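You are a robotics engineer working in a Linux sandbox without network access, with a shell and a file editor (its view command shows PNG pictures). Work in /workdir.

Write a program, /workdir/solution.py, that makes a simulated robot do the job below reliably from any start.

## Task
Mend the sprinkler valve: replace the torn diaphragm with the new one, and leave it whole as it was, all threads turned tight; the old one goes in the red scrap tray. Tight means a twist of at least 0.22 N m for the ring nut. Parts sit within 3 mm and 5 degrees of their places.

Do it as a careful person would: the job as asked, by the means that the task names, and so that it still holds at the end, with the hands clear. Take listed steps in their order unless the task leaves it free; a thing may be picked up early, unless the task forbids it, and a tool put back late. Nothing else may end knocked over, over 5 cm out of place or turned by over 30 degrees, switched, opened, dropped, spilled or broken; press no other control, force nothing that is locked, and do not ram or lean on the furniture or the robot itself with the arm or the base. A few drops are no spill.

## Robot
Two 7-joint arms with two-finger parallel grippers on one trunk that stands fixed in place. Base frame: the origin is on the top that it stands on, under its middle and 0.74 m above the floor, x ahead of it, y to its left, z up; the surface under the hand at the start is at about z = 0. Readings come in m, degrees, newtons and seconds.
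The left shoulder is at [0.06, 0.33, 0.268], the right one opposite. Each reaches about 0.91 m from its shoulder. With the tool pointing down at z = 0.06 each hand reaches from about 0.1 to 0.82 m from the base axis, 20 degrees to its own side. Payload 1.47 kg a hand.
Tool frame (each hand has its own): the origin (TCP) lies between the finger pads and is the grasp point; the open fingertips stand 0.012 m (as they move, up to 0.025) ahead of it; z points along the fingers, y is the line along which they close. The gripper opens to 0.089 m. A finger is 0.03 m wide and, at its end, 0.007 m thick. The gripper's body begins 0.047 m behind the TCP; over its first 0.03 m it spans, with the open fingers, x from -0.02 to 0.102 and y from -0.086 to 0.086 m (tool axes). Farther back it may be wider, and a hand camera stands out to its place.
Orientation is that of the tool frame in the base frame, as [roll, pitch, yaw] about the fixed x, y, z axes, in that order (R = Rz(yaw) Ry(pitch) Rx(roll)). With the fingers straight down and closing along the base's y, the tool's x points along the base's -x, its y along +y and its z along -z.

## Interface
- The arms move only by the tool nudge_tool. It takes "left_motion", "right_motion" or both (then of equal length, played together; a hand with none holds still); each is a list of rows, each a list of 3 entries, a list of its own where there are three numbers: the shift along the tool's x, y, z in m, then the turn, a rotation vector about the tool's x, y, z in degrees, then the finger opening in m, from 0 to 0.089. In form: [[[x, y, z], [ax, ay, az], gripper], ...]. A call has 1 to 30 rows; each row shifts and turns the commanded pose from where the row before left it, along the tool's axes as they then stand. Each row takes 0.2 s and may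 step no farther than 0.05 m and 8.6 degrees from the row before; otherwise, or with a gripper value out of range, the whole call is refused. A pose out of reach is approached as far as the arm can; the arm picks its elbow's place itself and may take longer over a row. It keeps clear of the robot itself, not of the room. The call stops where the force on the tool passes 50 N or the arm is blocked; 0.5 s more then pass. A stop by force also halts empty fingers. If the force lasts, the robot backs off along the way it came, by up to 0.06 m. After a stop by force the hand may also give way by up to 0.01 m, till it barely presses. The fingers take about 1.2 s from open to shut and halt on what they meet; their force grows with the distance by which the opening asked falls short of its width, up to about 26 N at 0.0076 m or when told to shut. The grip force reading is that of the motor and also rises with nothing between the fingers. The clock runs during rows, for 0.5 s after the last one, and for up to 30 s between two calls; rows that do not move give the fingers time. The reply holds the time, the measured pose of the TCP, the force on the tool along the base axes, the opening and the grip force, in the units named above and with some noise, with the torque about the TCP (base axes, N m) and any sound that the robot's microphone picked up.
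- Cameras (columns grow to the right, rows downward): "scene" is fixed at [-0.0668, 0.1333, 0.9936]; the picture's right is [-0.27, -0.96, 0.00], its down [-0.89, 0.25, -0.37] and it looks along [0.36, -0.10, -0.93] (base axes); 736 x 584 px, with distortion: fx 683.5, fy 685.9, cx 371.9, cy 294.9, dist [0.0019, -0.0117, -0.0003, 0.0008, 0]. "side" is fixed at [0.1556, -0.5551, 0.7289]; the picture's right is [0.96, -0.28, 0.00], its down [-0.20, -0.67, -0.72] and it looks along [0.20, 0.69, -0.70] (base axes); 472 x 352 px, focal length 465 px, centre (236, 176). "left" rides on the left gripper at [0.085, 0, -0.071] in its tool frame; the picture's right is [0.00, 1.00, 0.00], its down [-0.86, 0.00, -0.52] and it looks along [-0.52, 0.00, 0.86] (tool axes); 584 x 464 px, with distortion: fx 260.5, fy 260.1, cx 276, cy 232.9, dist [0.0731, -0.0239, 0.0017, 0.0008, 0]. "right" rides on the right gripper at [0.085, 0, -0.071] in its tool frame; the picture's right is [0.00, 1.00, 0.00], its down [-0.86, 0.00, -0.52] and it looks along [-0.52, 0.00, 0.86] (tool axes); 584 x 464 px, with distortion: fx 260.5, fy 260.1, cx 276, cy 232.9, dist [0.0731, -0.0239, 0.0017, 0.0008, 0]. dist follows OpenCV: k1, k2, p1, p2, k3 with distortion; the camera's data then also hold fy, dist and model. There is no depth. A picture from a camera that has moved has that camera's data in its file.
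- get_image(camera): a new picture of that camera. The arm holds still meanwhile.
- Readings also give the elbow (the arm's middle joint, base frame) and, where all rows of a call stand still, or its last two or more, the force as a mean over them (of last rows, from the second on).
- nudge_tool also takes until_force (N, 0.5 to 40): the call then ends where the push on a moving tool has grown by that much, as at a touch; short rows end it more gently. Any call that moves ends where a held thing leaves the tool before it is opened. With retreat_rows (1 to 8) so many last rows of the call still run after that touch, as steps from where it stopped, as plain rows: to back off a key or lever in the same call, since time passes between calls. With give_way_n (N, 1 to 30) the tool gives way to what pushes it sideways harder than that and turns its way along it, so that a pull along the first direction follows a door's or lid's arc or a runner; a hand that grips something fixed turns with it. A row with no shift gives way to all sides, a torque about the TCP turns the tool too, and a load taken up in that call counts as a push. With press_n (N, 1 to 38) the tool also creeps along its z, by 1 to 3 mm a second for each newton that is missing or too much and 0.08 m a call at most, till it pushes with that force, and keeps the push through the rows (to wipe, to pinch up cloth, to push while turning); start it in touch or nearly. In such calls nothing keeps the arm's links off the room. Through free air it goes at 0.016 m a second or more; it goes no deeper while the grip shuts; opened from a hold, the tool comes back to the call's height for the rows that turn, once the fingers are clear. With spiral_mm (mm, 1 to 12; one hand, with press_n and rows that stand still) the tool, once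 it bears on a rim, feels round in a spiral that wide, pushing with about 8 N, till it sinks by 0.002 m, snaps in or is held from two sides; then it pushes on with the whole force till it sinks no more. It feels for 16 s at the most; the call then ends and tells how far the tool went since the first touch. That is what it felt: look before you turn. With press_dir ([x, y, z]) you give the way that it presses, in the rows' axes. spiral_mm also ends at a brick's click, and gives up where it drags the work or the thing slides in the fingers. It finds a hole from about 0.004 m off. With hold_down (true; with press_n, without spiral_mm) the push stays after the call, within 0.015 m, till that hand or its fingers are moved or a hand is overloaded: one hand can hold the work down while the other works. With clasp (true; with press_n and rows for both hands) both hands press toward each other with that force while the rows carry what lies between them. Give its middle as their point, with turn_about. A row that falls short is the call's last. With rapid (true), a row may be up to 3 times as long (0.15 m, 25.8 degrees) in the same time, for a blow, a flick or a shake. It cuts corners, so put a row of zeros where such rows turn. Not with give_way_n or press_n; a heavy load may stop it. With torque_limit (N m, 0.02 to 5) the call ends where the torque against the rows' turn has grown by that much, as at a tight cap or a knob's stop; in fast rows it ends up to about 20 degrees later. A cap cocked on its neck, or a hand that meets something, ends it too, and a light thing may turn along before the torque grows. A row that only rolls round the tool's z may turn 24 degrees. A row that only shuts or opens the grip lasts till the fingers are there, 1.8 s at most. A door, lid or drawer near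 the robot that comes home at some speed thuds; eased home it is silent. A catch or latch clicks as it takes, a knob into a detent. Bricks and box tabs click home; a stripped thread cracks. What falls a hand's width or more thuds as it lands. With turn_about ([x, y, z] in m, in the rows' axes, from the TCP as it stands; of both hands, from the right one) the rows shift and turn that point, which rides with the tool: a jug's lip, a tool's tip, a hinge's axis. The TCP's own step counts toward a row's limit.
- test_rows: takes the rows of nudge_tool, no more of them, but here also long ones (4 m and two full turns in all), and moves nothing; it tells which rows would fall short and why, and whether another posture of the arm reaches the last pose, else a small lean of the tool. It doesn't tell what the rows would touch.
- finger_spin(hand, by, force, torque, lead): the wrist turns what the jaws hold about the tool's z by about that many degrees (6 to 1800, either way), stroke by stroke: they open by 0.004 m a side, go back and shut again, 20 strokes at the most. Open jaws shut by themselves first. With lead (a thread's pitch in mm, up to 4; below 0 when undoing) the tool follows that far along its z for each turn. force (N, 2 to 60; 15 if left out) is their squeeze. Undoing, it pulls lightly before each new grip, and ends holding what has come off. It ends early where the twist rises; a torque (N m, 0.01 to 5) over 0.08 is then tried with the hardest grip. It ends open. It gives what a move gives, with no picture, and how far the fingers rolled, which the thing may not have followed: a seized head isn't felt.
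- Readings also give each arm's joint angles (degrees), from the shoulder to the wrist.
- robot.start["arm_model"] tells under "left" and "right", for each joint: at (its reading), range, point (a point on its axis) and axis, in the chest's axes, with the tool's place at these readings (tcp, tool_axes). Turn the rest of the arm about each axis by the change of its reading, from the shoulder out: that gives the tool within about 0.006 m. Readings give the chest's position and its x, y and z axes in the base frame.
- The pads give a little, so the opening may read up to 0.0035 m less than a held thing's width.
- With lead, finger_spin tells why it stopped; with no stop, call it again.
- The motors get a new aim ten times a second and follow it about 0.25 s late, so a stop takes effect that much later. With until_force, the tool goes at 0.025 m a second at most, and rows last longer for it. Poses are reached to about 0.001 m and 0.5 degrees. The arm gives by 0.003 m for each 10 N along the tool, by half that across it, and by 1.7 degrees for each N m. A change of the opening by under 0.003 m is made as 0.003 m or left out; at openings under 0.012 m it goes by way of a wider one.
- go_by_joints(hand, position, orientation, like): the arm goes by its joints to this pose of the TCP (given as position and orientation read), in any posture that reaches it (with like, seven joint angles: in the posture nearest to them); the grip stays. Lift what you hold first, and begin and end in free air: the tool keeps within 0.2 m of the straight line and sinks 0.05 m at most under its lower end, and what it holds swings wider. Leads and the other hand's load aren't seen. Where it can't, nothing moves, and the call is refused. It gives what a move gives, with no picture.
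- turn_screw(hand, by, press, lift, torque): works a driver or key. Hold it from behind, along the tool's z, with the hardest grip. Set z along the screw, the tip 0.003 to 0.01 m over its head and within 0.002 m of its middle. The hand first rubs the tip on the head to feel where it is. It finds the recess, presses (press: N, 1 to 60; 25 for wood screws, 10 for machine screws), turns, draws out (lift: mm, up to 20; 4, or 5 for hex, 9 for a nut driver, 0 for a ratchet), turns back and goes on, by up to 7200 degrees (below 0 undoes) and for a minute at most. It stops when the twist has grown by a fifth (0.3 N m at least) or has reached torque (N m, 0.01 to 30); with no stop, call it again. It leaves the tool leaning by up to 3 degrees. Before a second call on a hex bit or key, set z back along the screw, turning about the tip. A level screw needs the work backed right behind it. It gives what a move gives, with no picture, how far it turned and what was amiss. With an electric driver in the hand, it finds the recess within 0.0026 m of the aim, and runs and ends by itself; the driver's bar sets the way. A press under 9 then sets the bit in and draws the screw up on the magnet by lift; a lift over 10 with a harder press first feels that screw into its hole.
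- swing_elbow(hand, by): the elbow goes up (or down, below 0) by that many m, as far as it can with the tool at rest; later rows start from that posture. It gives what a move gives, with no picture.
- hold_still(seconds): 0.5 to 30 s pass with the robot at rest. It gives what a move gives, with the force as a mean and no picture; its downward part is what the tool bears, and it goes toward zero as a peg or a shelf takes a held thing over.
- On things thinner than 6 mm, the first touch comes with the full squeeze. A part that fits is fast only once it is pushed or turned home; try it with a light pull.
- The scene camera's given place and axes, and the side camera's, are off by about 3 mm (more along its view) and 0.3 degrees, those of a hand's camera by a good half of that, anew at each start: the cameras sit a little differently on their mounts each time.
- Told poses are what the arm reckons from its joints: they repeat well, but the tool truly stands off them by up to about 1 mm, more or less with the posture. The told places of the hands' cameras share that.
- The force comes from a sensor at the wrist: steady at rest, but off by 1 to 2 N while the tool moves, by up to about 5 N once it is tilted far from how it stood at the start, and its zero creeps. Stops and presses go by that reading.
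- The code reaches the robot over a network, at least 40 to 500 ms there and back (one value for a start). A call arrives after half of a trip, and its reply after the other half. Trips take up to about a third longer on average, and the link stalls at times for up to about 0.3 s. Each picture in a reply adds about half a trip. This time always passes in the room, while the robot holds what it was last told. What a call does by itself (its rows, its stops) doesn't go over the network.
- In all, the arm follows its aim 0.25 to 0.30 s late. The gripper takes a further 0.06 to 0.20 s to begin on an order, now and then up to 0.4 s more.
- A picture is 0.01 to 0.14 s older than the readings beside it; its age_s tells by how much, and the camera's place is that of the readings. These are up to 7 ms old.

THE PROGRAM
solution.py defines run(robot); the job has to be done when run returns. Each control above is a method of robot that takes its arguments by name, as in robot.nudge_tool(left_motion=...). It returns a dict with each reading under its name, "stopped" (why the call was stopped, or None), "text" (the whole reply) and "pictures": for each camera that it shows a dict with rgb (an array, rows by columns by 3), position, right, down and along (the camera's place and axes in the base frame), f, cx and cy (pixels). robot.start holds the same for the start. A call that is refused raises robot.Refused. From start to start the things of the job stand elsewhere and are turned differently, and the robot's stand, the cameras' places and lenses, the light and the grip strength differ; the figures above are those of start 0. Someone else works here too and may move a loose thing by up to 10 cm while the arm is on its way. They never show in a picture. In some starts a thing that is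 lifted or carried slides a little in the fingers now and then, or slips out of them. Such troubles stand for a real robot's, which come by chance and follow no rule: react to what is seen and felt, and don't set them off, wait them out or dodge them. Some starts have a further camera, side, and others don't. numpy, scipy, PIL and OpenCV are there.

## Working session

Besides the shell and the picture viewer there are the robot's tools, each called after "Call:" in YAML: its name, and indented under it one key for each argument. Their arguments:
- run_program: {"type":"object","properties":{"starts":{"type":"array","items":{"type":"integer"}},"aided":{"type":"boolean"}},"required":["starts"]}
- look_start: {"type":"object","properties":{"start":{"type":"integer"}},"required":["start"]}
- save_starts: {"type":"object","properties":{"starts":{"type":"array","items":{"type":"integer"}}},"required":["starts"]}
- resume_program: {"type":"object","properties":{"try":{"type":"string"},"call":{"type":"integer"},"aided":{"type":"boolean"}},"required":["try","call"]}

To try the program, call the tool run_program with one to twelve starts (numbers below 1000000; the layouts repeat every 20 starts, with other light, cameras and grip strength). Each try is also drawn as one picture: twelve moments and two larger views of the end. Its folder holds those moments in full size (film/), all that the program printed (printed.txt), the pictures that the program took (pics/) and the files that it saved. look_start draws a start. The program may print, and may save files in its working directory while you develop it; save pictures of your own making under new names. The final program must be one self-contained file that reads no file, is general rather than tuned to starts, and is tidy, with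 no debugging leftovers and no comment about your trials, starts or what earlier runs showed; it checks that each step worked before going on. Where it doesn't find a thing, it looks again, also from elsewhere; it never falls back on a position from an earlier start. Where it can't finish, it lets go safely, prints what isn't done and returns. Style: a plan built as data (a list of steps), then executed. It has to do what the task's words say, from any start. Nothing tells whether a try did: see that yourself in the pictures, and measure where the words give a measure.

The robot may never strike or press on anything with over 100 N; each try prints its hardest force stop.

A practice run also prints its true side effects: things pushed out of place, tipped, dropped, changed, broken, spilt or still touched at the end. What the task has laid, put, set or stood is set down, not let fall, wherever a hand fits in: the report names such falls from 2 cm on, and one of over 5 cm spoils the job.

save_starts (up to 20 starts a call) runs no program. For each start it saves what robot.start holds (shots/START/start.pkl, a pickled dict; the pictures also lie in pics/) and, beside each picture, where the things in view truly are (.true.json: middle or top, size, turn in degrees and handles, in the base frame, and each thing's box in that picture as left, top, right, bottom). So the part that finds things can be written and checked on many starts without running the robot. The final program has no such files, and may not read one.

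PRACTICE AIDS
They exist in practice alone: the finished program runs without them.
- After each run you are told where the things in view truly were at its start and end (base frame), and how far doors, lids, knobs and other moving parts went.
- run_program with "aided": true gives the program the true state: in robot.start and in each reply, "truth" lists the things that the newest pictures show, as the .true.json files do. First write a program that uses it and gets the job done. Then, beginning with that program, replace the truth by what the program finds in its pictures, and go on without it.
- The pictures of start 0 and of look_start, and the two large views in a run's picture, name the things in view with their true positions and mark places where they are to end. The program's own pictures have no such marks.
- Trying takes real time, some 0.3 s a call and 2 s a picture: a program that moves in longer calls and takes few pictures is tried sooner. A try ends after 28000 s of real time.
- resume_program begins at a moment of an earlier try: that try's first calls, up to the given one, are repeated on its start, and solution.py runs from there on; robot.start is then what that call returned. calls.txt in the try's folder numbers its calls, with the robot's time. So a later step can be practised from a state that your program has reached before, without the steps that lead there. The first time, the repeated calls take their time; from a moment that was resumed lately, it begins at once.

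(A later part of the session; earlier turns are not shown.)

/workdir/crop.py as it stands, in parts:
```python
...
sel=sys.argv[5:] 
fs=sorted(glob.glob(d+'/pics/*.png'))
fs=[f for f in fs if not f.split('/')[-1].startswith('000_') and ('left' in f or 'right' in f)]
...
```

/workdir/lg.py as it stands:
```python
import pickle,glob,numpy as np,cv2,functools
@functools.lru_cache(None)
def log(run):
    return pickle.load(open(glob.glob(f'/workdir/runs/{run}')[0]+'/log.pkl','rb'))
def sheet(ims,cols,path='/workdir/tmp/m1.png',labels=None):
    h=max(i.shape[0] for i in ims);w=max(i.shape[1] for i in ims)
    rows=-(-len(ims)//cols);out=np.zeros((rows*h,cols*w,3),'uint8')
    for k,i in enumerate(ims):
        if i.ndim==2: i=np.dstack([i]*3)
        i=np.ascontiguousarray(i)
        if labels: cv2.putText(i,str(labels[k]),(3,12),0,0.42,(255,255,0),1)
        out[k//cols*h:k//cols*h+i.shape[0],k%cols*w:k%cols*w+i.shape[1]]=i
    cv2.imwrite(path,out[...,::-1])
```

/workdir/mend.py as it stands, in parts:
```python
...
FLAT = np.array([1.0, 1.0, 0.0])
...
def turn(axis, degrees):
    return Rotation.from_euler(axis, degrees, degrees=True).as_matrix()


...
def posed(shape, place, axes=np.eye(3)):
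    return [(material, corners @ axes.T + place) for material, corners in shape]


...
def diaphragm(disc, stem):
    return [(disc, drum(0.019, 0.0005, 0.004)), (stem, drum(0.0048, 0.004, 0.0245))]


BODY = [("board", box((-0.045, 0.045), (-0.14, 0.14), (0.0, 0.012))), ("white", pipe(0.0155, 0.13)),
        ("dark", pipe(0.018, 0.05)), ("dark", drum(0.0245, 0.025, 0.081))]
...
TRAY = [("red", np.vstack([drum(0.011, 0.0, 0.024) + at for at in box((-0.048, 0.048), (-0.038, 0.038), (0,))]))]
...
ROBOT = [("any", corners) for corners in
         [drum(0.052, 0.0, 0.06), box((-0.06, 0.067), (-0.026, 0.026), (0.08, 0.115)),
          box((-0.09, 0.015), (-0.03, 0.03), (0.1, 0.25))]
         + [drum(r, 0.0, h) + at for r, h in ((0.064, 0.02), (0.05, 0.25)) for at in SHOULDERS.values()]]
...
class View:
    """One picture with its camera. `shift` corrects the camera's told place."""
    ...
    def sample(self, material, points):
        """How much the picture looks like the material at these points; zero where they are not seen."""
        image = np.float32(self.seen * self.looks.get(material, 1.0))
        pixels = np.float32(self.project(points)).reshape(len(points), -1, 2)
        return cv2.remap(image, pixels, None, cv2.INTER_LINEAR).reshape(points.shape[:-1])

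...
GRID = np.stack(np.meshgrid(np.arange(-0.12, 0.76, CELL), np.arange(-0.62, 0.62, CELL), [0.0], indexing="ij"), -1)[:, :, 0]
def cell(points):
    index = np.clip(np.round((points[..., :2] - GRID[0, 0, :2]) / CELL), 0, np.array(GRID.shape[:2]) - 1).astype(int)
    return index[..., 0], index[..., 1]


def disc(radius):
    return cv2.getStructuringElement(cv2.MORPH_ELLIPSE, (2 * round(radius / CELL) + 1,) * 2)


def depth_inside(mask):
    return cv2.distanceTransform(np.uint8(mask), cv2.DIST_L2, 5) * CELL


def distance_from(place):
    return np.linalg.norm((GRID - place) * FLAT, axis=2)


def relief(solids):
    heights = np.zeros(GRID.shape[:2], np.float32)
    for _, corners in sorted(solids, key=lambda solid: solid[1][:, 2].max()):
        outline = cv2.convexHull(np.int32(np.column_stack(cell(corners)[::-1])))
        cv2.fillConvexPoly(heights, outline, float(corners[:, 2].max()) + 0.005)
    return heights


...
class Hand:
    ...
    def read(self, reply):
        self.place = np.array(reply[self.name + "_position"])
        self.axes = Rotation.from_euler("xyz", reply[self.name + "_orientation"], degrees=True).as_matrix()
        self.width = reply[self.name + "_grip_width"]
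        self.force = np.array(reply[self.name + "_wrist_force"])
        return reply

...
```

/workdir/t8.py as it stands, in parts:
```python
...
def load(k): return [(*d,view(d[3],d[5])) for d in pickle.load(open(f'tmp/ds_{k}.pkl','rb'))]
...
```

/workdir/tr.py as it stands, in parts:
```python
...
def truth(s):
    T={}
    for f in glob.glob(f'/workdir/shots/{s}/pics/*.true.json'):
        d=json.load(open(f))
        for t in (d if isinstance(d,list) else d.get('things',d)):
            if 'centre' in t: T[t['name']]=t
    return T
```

```bash
cd /workdir && cut -c1-230 runs/016_start17/trace.txt | head -40; echo; grep -n -A32 "STEP ('set_aside', 'ring nut')" runs/016_start7/trace.txt | cut -c1-230
```

```text
STEP ('survey', None) call 0 t 0
    search green [('0.69', [0.192, 0.07, 0.0], [0.0, 0.0, 1.0])]
    spot ('valve', True, [0.1922, 0.0701, 0.0])
    search red [('1.00', [0.253, -0.201, 0.0], [0.0, 0.0, 1.0]), ('1.00', [0.253, -0.201, 0.0], [0.0, 0.0, 1.0]), ('1.00', [0.253, -0.201, 0.0], [0.0, 0.0, 1.0])]
    spot ('tray', True, [0.2529, -0.201, 0.0])
    search blue [('1.11', [0.072, -0.209, 0.0], [0.0, 0.0, 1.0])]
    spot ('new diaphragm', True, [0.0719, -0.2088, 0.0])
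      #1 t6 l 16r  p[0.2795, 0.5002, 0.4003] w0.0889 F[-0.1, 0.1, 0.0] Tz-0.01 j4,7 [120, -74]  
      #2 t10 r 16r  p[0.2794, -0.5, 0.4003] w0.0889 F[0.1, 0.0, -0.2] Tz0.00 j4,7 [120, -66]  
      #3 pic scene [('iaphragm', [0.061, -0.209, 0.014], 0), ('e bonnet', [0.18, 0.07, 0.107], 0), ('ring nut', [0.18, 0.07, 0.082], 0)]
STEP ('centre_on_valve', None) call 3 t 9.6
      #6 t15 l 16r  p[0.1918, 0.0707, 0.1813] w0.0802 F[0.1, 0.2, 0.0] Tz0.01 j4,7 [148, 77]  
      #7 t16 l 1r  p[0.1918, 0.0707, 0.183] w0.0802 F[-0.1, 0.2, 0.0] Tz0.01 j4,7 [147, 77]  
    approach ('left', [0.1922, 0.0701, 0.0983], 72, 135, 0.0)
      #8 pic left [('iaphragm', [0.061, -0.209, 0.014], 0), ('e bonnet', [0.18, 0.07, 0.107], 0), ('ring nut', [0.18, 0.07, 0.082], 0), ('rap tray', [0.24, -0.2, 0.013], 0)]
    fit Q0.82 [0.1789, 0.0685, 0.0] shift [-13.3, -1.6, 0.0]
      #10 t23 l 23r  p[0.192, 0.0703, 0.1832] w0.0802 F[0.0, -0.1, -0.1] Tz0.00 j4,7 [151, -84]  
      #11 t24 l 1r  p[0.192, 0.0703, 0.1832] w0.0802 F[0.0, 0.0, -0.1] Tz-0.01 j4,7 [151, -84]  
    approach ('left', [0.1922, 0.0701, 0.0983], -108, -45, 0.0)
      #12 pic left [('iaphragm', [0.061, -0.209, 0.014], 0), ('e bonnet', [0.18, 0.07, 0.107], 0), ('ring nut', [0.18, 0.07, 0.082], 0), ('rap tray', [0.24, -0.2, 0.013], 0)]
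    fit Q0.81 [0.1799, 0.0707, 0.0] shift [-12.3, 0.6, 0.0]
      #13 nudge_tool REFUSED row 1 steps farther than a row can; nothing moved
      #14 t26 l 1r  p[0.192, 0.0704, 0.1832] w0.0889 F[0.0, 0.1, -0.1] Tz0.00 j4,7 [151, -84]  
      #15 t28 l 4r  p[0.192, 0.0706, 0.2997] w0.0889 F[0.2, 0.1, -0.4] Tz-0.01 j4,7 [135, -82]  
Stopped at 'centre on valve': row 1 steps farther than a row can; nothing moved.
Not done: centre on valve, unscrew ring nut, set aside ring nut, set aside bonnet, set aside spring, scrap torn diaphragm, insert new diaphragm, insert spring, insert bonnet, screw on ring nut, withdraw.

61:STEP ('set_aside', 'ring nut') call 49 t 105.6
62-      #51 t107 l 4r  p[0.2291, 0.1704, 0.1843] w0.0588 F[0.0, 0.0, -0.5] Tz-0.02 j4,7 [162, 85]  
63-      #52 t109 l 4r  p[0.3485, 0.1358, 0.1837] w0.0588 F[-0.1, -0.1, -0.5] Tz-0.02 j4,7 [144, 84]  
64-      #53 t111 l 6r  p[0.348, 0.1357, 0.0538] w0.0588 F[-1.8, -0.3, 2.6] Tz-0.03 j4,7 [154, 96]  
65-    approach ('left', [0.348, 0.136, 0.0263], 68, 102, 0.0)
66-      #54 t112 l 17r {'until_force': 4} p[0.3473, 0.1352, 0.0499] w0.0588 F[-0.7, 0.1, -0.3] Tz0.00 j4,7 [154, 98] stopped in row 4 (left hand): the force on the tool changed by as much as w 
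67-      #55 t114 l 15r {'until_force': 4} p[0.3495, 0.1365, 0.0505] w0.0588 F[-0.2, 0.1, -0.7] Tz-0.01 j4,7 [154, 98] stopped in row 4 (left hand): the force on the tool changed by as much as w 
68-    lower ('gap 24.2', 'xy err', [1.5, 0.5], 'foot', [0.0, 0.0, 26.3])
69-set aside ring nut: something is in the way on the table; trying again
70-      #57 t116 l 6r  p[0.3485, 0.1367, 0.1534] w0.0588 F[-0.1, -0.1, -0.4] Tz-0.02 j4,7 [148, 85]  
71-      #58 t118 l 7r  p[0.3551, 0.3489, 0.1514] w0.0588 F[0.0, 0.1, -0.7] Tz0.00 j4,7 [157, 55]  
72-      #59 t120 l 5r  p[0.3546, 0.3474, 0.0462] w0.0588 F[0.0, 0.0, -0.3] Tz-0.01 j4,7 [164, 58]  
73-    approach ('left', [0.356, 0.348, 0.0263], 68, 64, 0.0)
74-      #60 t123 l 13r {'until_force': 4} p[0.3563, 0.3479, 0.0261] w0.0588 F[0.2, 0.1, 0.2] Tz-0.01 j4,7 [164, 60] stopped in row 13 (left hand): the force on the tool changed by as much as  
75-    lower ('gap -0.2', 'xy err', [0.3, -0.1], 'foot', [0.0, 0.0, 26.3])
76-      #61 t124 l 1r  p[0.3555, 0.3477, 0.026] w0.0751 F[0.0, 0.0, 0.0] Tz-0.02 j4,7 [164, 60]  
77-      #62 t125 l 3r  p[0.3558, 0.3478, 0.0713] w0.0751 F[0.1, -0.2, -0.1] Tz-0.01 j4,7 [163, 56]  
78-      #63 pic left [('iaphragm', [0.245, -0.023, 0.014], 0), ('e bonnet', [0.23, 0.17, 0.107], 0), ('ring nut', [0.356, 0.348, 0.01], 0)]
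79-    search grey [('0.82', [0.355, 0.348, 0.0], [0.0, 0.0, 1.0])]
80-    spot ('ring nut', True, [0.3548, 0.3485, 0.0])
81-STEP ('set_aside', 'bonnet') call 63 t 125.4
82-      #65 t128 l 6r  p[0.3552, 0.3478, 0.1811] w0.0751 F[0.3, 0.2, -0.1] Tz-0.02 j4,7 [154, 56]  
83-      #66 t134 l 28r  p[0.2297, 0.1697, 0.1803] w0.0422 F[0.0, 0.1, -0.1] Tz-0.01 j4,7 [164, -106]  
84-      #67 t135 l 1r  p[0.2299, 0.1704, 0.1749] w0.0422 F[0.2, 0.0, -0.1] Tz-0.01 j4,7 [164, -106]  
85-    approach ('left', [0.2298, 0.1703, 0.138], -156, -113, 0.0)
86-      #68 t138 l 13r {'until_force': 6} p[0.2293, 0.1702, 0.1384] w0.0422 F[0.0, 0.0, 0.0] Tz-0.01 j4,7 [169, -106]  
87-      #69 t140 l 1r  p[0.2296, 0.17, 0.1388] w0.0241 F[-0.1, -0.1, 0.5] Tz-0.02 j4,7 [169, -106]  
88-      #70 t141 l 6r  p[0.2293, 0.1702, 0.1681] w0.0241 F[0.0, 0.0, -0.9] Tz-0.02 j4,7 [165, -106]  
89-      #72 t142 l 1r  p[0.23, 0.1701, 0.186] w0.0241 F[0.2, 0.0, -1.1] Tz-0.01 j4,7 [163, -106]  
90-      #73 t145 l 7r  p[0.3354, -0.0127, 0.1857] w0.0241 F[0.0, 0.0, -1.0] Tz-0.01 j4,7 [128, -105]  
91-      #74 t147 l 5r  p[0.3359, -0.0133, 0.0841] w0.0241 F[0.2, 0.1, -0.7] Tz-0.01 j4,7 [134, -106]  
92-    approach ('left', [0.3355, -0.0122, 0.0638], -156, -105, 0.0)
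93-      #75 t150 l 14r {'until_force': 4} p[0.3354, -0.0124, 0.0637] w0.0241 F[0.2, 0.2, 0.2] Tz-0.02 j4,7 [135, -106] stopped in row 14 (left hand): the force on the tool changed by as much as  
```

View /workdir/runs/016_start7/film.png

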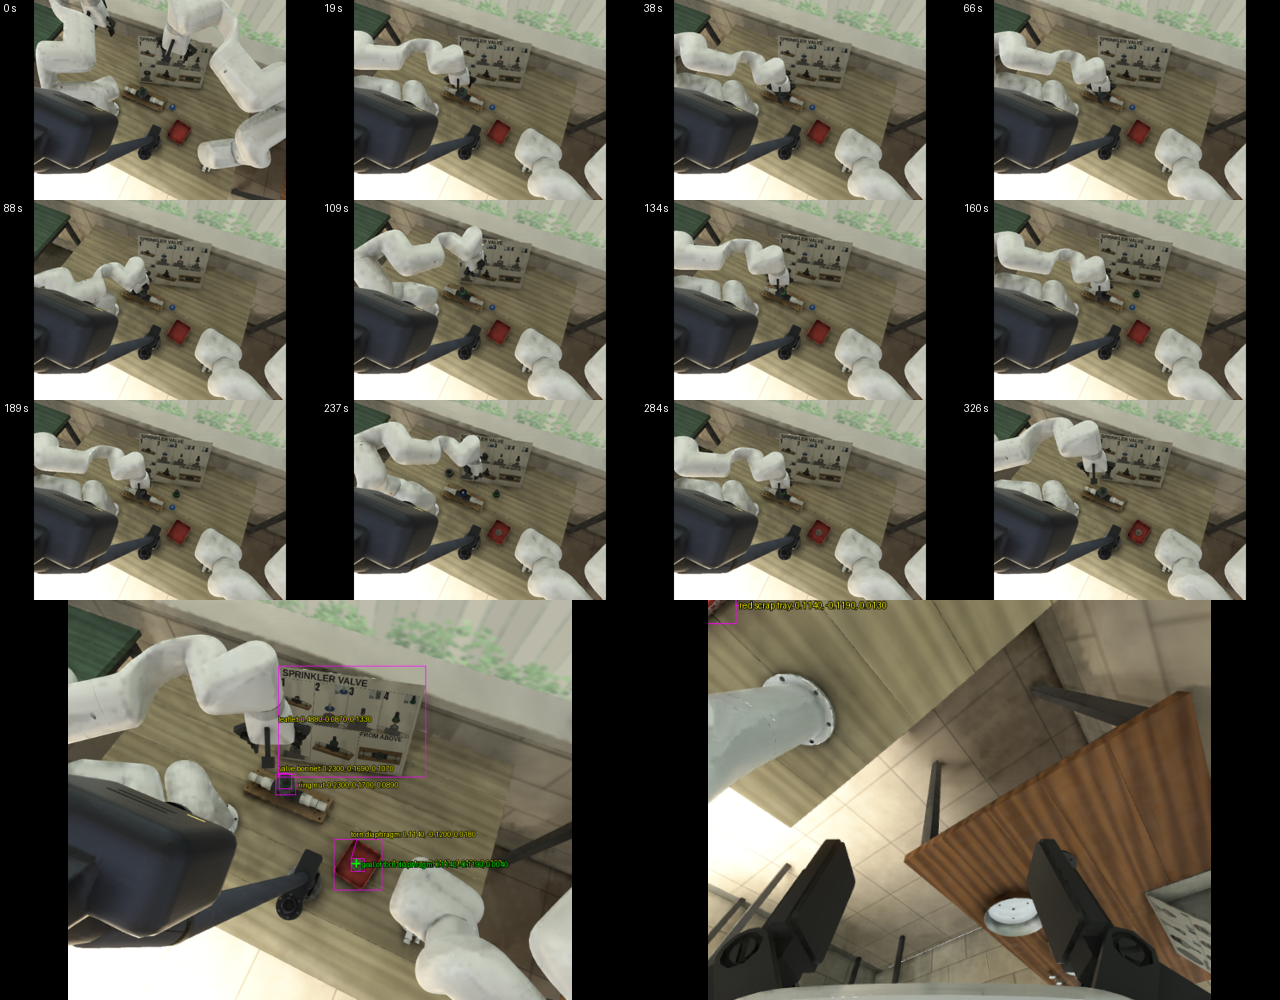

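```bash
cd /workdir && cat tr.py; cat t14.py; python3 -c "
import json,glob
print(open(glob.glob('shots/7/pics/*scene*.true.json')[0]).read()[:2500])"; ls runs/016_start7 runs/016_start7/pics runs/016_start7/film
```

```text
import json,glob
def truth(s):
    T={}
    for f in glob.glob(f'/workdir/shots/{s}/pics/*.true.json'):
        d=json.load(open(f))
        for t in (d if isinstance(d,list) else d.get('things',d)):
            if 'centre' in t: T[t['name']]=t
    return T
import pickle,sys,time,numpy as np
from mend import *
from lg import sheet
from tr import truth
class R:
    Refused=KeyError
ims=[]
for s in range(0,40,2):
    r=R(); r.start=pickle.load(open(f'shots/{s}/start.pkl','rb')); j=Job(r); v=View(r.start['pictures']['scene']); t=time.time()
    W=[j.valve,j.tray,j.things['new diaphragm']]
    ok=[j.spot(x,v) for x in W]; j.put_valve_at(j.valve.place)
    j.main=j.hand=j.hands[s%20 in(10,12)]
    S=[]
    for n in('ring nut','bonnet','spring'):
        p=j.things[n]; j.hand.load=p; pl=next(j.free_spots(p)); p.place=pl; j.hand.load=None; S.append(pl[:2].round(2).tolist())
    print(s,ok,[round(h.pose.heading) for h in j.hands],S,round(time.time()-t,1))
    ims.append(np.uint8(255*np.sqrt(j.table.heights(j.solids(),0.0)/.28))[::-1,::-1])
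sheet(ims,5)
{"time_s": 0.0, "things": [{"name": "new diaphragm", "centre": [0.245, -0.023, 0.014], "size": [0.039, 0.039, 0.027], "yaw": -110.0, "tilt": 0, "foot_top_z": [0.0, 0.027], "box": [395, 305, 413, 322]}, {"name": "valve bonnet", "centre": [0.23, 0.17, 0.107], "size": [0.047, 0.047, 0.063], "yaw": -90.0, "tilt": 0, "foot_top_z": [0.075, 0.138], "box": [309, 253, 327, 277]}, {"name": "ring nut", "centre": [0.23, 0.17, 0.082], "size": [0.059, 0.059, 0.019], "yaw": -90.0, "tilt": 0, "foot_top_z": [0.072, 0.091], "box": [303, 257, 332, 285]}, {"name": "red scrap tray", "top": [0.114, -0.119, 0.004], "size": [0.114, 0.094], "yaw": -9.0}, {"name": "leaflet", "centre": [0.475, 0.085, 0.133], "size": [0.42, 0.193, 0.265], "yaw": -73.0, "tilt": 0, "foot_top_z": [0.0, 0.265], "box": [303, 103, 520, 260]}]}
runs/016_start7:
calls.txt
film
film.png
map_centre_on_valve.png
map_scrap.png
pics
printed.txt
solution.py
trace.txt

runs/016_start7/film:
00_0s.png
01_19s.png
02_38s.png
03_66s.png
04_88s.png
05_109s.png
06_134s.png
07_160s.png
08_189s.png
09_237s.png
10_284s.png
11_326s.png

runs/016_start7/pics:
000_left.json
000_left.png
000_right.json
000_right.png
000_scene.json
000_scene.png
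000_side.json
000_side.png
004_scene.json
004_scene.png
009_left.json
009_left.png
014_left.json
014_left.png
080_left.json
080_left.png
098_left.json
098_left.png
115_left.json
115_left.png
129_left.json
129_left.png
133_left.json
133_left.png
136_left.json
136_left.png
142_left.json
142_left.png
144_left.json
144_left.png
159_left.json
159_left.png
161_left.json
161_left.png
177_left.json
177_left.png
179_left.json
179_left.png
193_left.json
193_left.png
195_left.json
195_left.png
```

View /workdir/runs/016_start7/map_centre_on_valve.png

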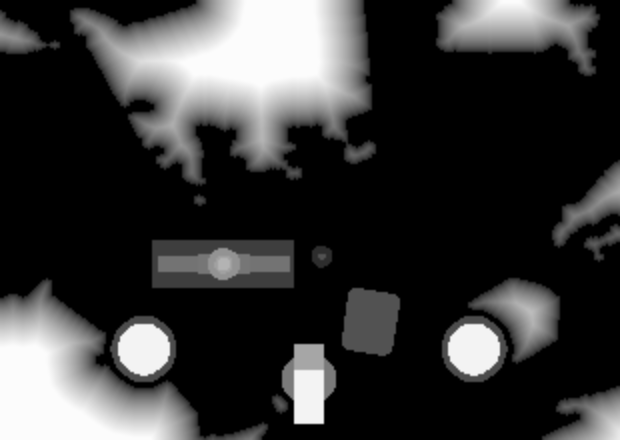

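```bash
cd /workdir && cat > rp.py <<'E'
import json,glob,cv2,numpy as np
def pic(path):
    d=json.load(open(path[:-4]+'.json')); d['rgb']=cv2.imread(path)[...,::-1].copy(); return d
E
cat runs/016_start7/pics/009_left.json; python3 - <<'E'
from mend import *
from rp import pic
from lg import sheet
ims=[]
for n in ('000_scene','004_scene','009_left','014_left'):
    p=pic(f'runs/016_start7/pics/{n}.png'); v=View(p)
    ims+=[cv2.resize(x,(460,365)) for x in (p['rgb'],np.uint8(255*v.looks['wood']))]
sheet(ims,4)
E
```

```text
{"position": [0.2598, 0.2463, 0.2532], "right": [0.9279, -0.3728, -0.0006], "down": [-0.3196, -0.7961, 0.5139], "along": [-0.1921, -0.4766, -0.8579], "f": 260.5, "cx": 276.0, "cy": 232.9, "fy": 260.1, "dist": [0.0731, -0.0239, 0.0017, 0.0008, 0], "model": "radial", "age_s": 0.02}
```

View /workdir/tmp/m1.png

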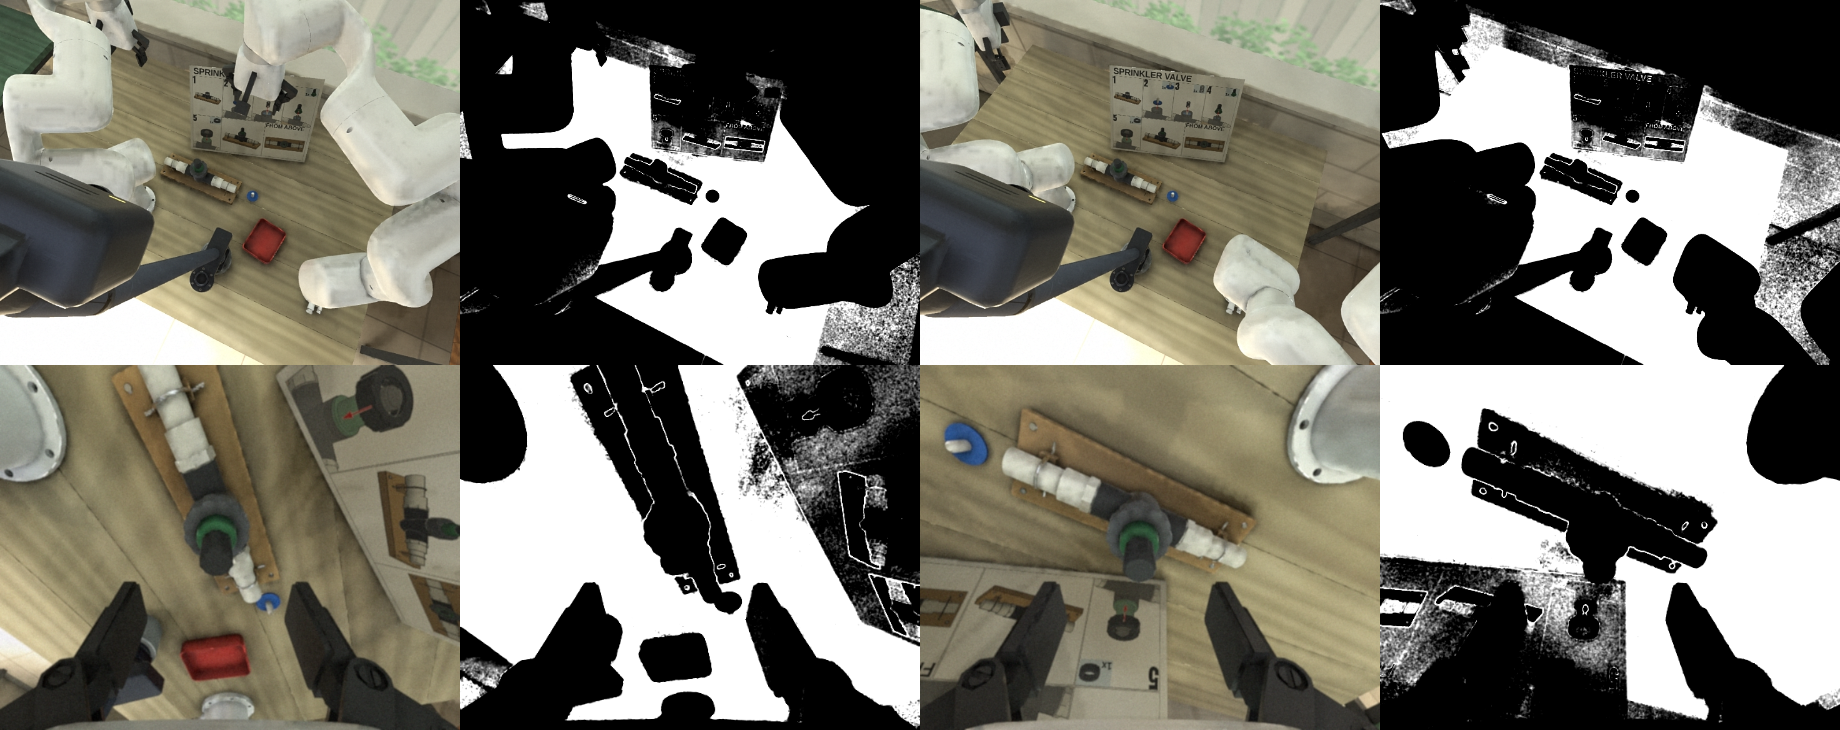

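```bash
cd /workdir && ls runs/014_start7/pics | head -50 | tr '\n' ' '; python3 - <<'E'
from tr import truth
for s in range(20):
    T=truth(s); l=T['leaflet']; print(s,l['centre'],l['size'],l['yaw'],'valve',T['ring nut']['centre'][:2],'new',T['new diaphragm']['centre'][:2])
E
```

```text
000_left.json 000_left.png 000_right.json 000_right.png 000_scene.json 000_scene.png 000_side.json 000_side.png 004_scene.json 004_scene.png 006_left.json 006_left.png 008_left.json 008_left.png 011_left.json 011_left.png 027_left.json 027_left.png 029_left.json 029_left.png 030_scene.json 030_scene.png 032_left.json 032_left.png 034_left.json 034_left.png 035_scene.json 035_scene.png 0 [0.555, 0.246, 0.133] [0.42, 0.193, 0.265] -80.0 valve [0.33, 0.12] new [0.185, -0.134]
1 [0.461, 0.127, 0.133] [0.42, 0.193, 0.265] -91.0 valve [0.23, 0.02] new [0.081, -0.055]
2 [0.624, 0.082, 0.133] [0.42, 0.193, 0.265] -106.0 valve [0.38, 0.12] new [0.188, -0.1]
3 [0.464, 0.17, 0.133] [0.42, 0.193, 0.265] -94.0 valve [0.23, 0.12] new [0.126, -0.197]
4 [0.451, -0.006, 0.133] [0.42, 0.193, 0.265] -108.0 valve [0.23, 0.07] new [0.143, 0.032]
5 [0.604, 0.171, 0.133] [0.42, 0.193, 0.265] -85.0 valve [0.38, 0.12] new [0.184, -0.094]
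6 [0.557, 0.237, 0.133] [0.42, 0.193, 0.265] -94.0 valve [0.33, 0.12] new [0.167, -0.023]
7 [0.475, 0.085, 0.133] [0.42, 0.193, 0.265] -73.0 valve [0.23, 0.17] new [0.245, -0.023]
8 [0.485, 0.102, 0.133] [0.42, 0.193, 0.265] -99.0 valve [0.23, 0.07] new [0.231, -0.328]
9 [0.556, 0.007, 0.133] [0.42, 0.193, 0.265] -90.0 valve [0.28, 0.12] new [0.171, -0.042]
10 [0.453, 0.2, 0.133] [0.42, 0.193, 0.265] -76.0 valve [0.23, 0.17] new [0.089, -0.048]
11 [0.544, 0.144, 0.133] [0.42, 0.193, 0.265] -102.0 valve [0.28, 0.07] new [0.221, -0.166]
12 [0.513, 0.301, 0.133] [0.42, 0.193, 0.265] -86.0 valve [0.23, 0.22] new [0.327, 0.154]
13 [0.607, 0.096, 0.133] [0.42, 0.193, 0.265] -106.0 valve [0.38, 0.12] new [0.212, -0.009]
14 [0.541, 0.233, 0.133] [0.42, 0.193, 0.265] -91.0 valve [0.33, 0.12] new [0.289, -0.11]
15 [0.472, -0.028, 0.133] [0.42, 0.193, 0.265] -100.0 valve [0.23, 0.07] new [0.147, 0.031]
16 [0.575, 0.032, 0.133] [0.42, 0.193, 0.265] -93.0 valve [0.33, 0.12] new [0.128, -0.024]
17 [0.391, 0.101, 0.133] [0.42, 0.193, 0.265] -96.0 valve [0.18, 0.07] new [0.061, -0.209]
18 [0.494, 0.038, 0.133] [0.42, 0.193, 0.265] -80.0 valve [0.23, 0.07] new [0.316, 0.018]
19 [0.538, 0.144, 0.133] [0.42, 0.193, 0.265] -89.0 valve [0.28, 0.07] new [0.369, -0.095]
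```

```bash
cd /workdir && cat > t15.py <<'E'
import sys,glob
from mend import *
from rp import pic
from lg import sheet
from tr import truth
def leaf(s):
    l=truth(s)['leaflet']; R=turn('z',l['yaw']+90); c=np.array(l['centre'])*FLAT
    u,v=np.meshgrid(np.linspace(0,1,14),np.linspace(-.21,.21,30))
    return np.column_stack([-.0965+.098*u.ravel(),v.ravel(),.265*u.ravel()])@R.T+c
ims=[];lab=[]
for d in sorted(glob.glob('runs/01[346]_*')):
    s=int(d.split('start')[1]); P=leaf(s); T=truth(s)
    sol=ROBOT+posed(BODY,np.array(T['ring nut']['centre'])*FLAT)+posed(TRAY,np.array(T['red scrap tray']['top'])*FLAT,turn('z',T['red scrap tray']['yaw']))+posed(diaphragm('a','a'),np.array(T['new diaphragm']['centre'])*FLAT)
    W=[]
    for f in sorted(glob.glob(d+'/pics/*.png')):
        if 'side' in f or ('000' in f and 'scene' not in f): continue
        v=View(pic(f)); W.append(v.sample('wood',GRID)*(distance_from(v.eye)<1.5*v.eye[2]))
    out=[]
    for th,r in((.5,0),(.5,.012),(.9,.012),(.9,.02)):
        bare=np.zeros(GRID.shape[:2],np.uint8)
        for w in W: bare|=cv2.morphologyEx(np.uint8(w>th),cv2.MORPH_OPEN,disc(r))
        bare|=np.uint8(cv2.dilate(relief(sol),disc(.012))>0)
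        j=cv2.morphologyEx(cv2.morphologyEx(bare,cv2.MORPH_CLOSE,disc(.008)),cv2.MORPH_OPEN,disc(.008))
        _,L=cv2.connectedComponents(j); top=L==1+np.argmax(np.bincount(L.ravel())[1:])
        H=np.minimum(2.7*depth_inside(~top),.275)
        mid=np.abs(np.repeat(np.linspace(-.21,.21,30),14))<.15
        out.append('%3.0f'%(1000*np.max((P[:,2]-H[cell(P)])[mid&(P[:,2]<.15)])))
    im=np.dstack([np.uint8(255*np.sqrt(np.maximum(H,relief(sol))/.28))]*3); im[cell(P)]=(255,0,0); ims.append(im[::-1,::-1].copy()); lab.append(d[5:])
    print(d,len(W),out)
sheet(ims,5,labels=lab)
E
python3 t15.py
```

```text
Traceback (most recent call last):
  File "/workdir/t15.py", line 13, in <module>
    sol=ROBOT+posed(BODY,np.array(T['ring nut']['centre'])*FLAT)+posed(TRAY,np.array(T['red scrap tray']['top'])*FLAT,turn('z',T['red scrap tray']['yaw']))+posed(diaphragm('a','a'),np.array(T['new diaphragm']['centre'])*FLAT)
                                                                                     ~~~~~~~~~~~~~~~~~~~^^^^^^^
KeyError: 'top'
```

```bash
cd /workdir && cat > tr.py <<'E'
import json,glob
def truth(s):
    T={}
    for f in glob.glob(f'/workdir/shots/{s}/pics/*.true.json')+glob.glob(f'/workdir/shots/{(s+20)%40}/pics/*.true.json'):
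        d=json.load(open(f))
        for t in d['things']:
            T.setdefault(t['name'],dict(t,centre=t.get('centre',t.get('top'))))
    return T
E
sed -i "s/\['top'\]/['centre']/" t15.py; python3 t15.py
```

```text
runs/013_start1 83 ['143', ' 17', ' 14', ' 14']
runs/013_start2 83 ['143', '  9', '  7', '  7']
runs/013_start3 83 ['143', ' 18', ' 16', ' 16']
runs/013_start4 4 ['143', ' 20', ' 17', ' 17']
runs/014_start10 99 ['143', '143', ' 28', ' 27']
runs/014_start11 93 ['143', ' 20', ' 15', ' 15']
runs/014_start12 38 ['143', ' 18', ' 16', ' 16']
runs/014_start13 88 ['143', ' 10', ' 10', ' 10']
runs/014_start14 89 ['143', ' 20', ' 16', ' 16']
runs/014_start15 88 ['143', ' 20', ' 20', ' 20']
runs/014_start4 89 ['143', ' 27', ' 23', ' 23']
runs/014_start5 88 ['143', ' 16', ' 10', ' 10']
runs/014_start6 88 ['143', ' 45', ' 40', ' 40']
runs/014_start7 11 ['143', '143', ' 10', '  7']
runs/014_start8 88 ['143', ' 19', ' 16', ' 16']
runs/014_start9 91 ['119', '  6', '  6', '  6']
runs/016_start0 19 ['143', ' 17', ' 15', ' 15']
runs/016_start12 18 ['143', ' 13', ' 13', ' 13']
runs/016_start17 4 ['143', ' 46', ' 43', ' 43']
runs/016_start7 18 ['143', '143', ' 56', ' 51']
```

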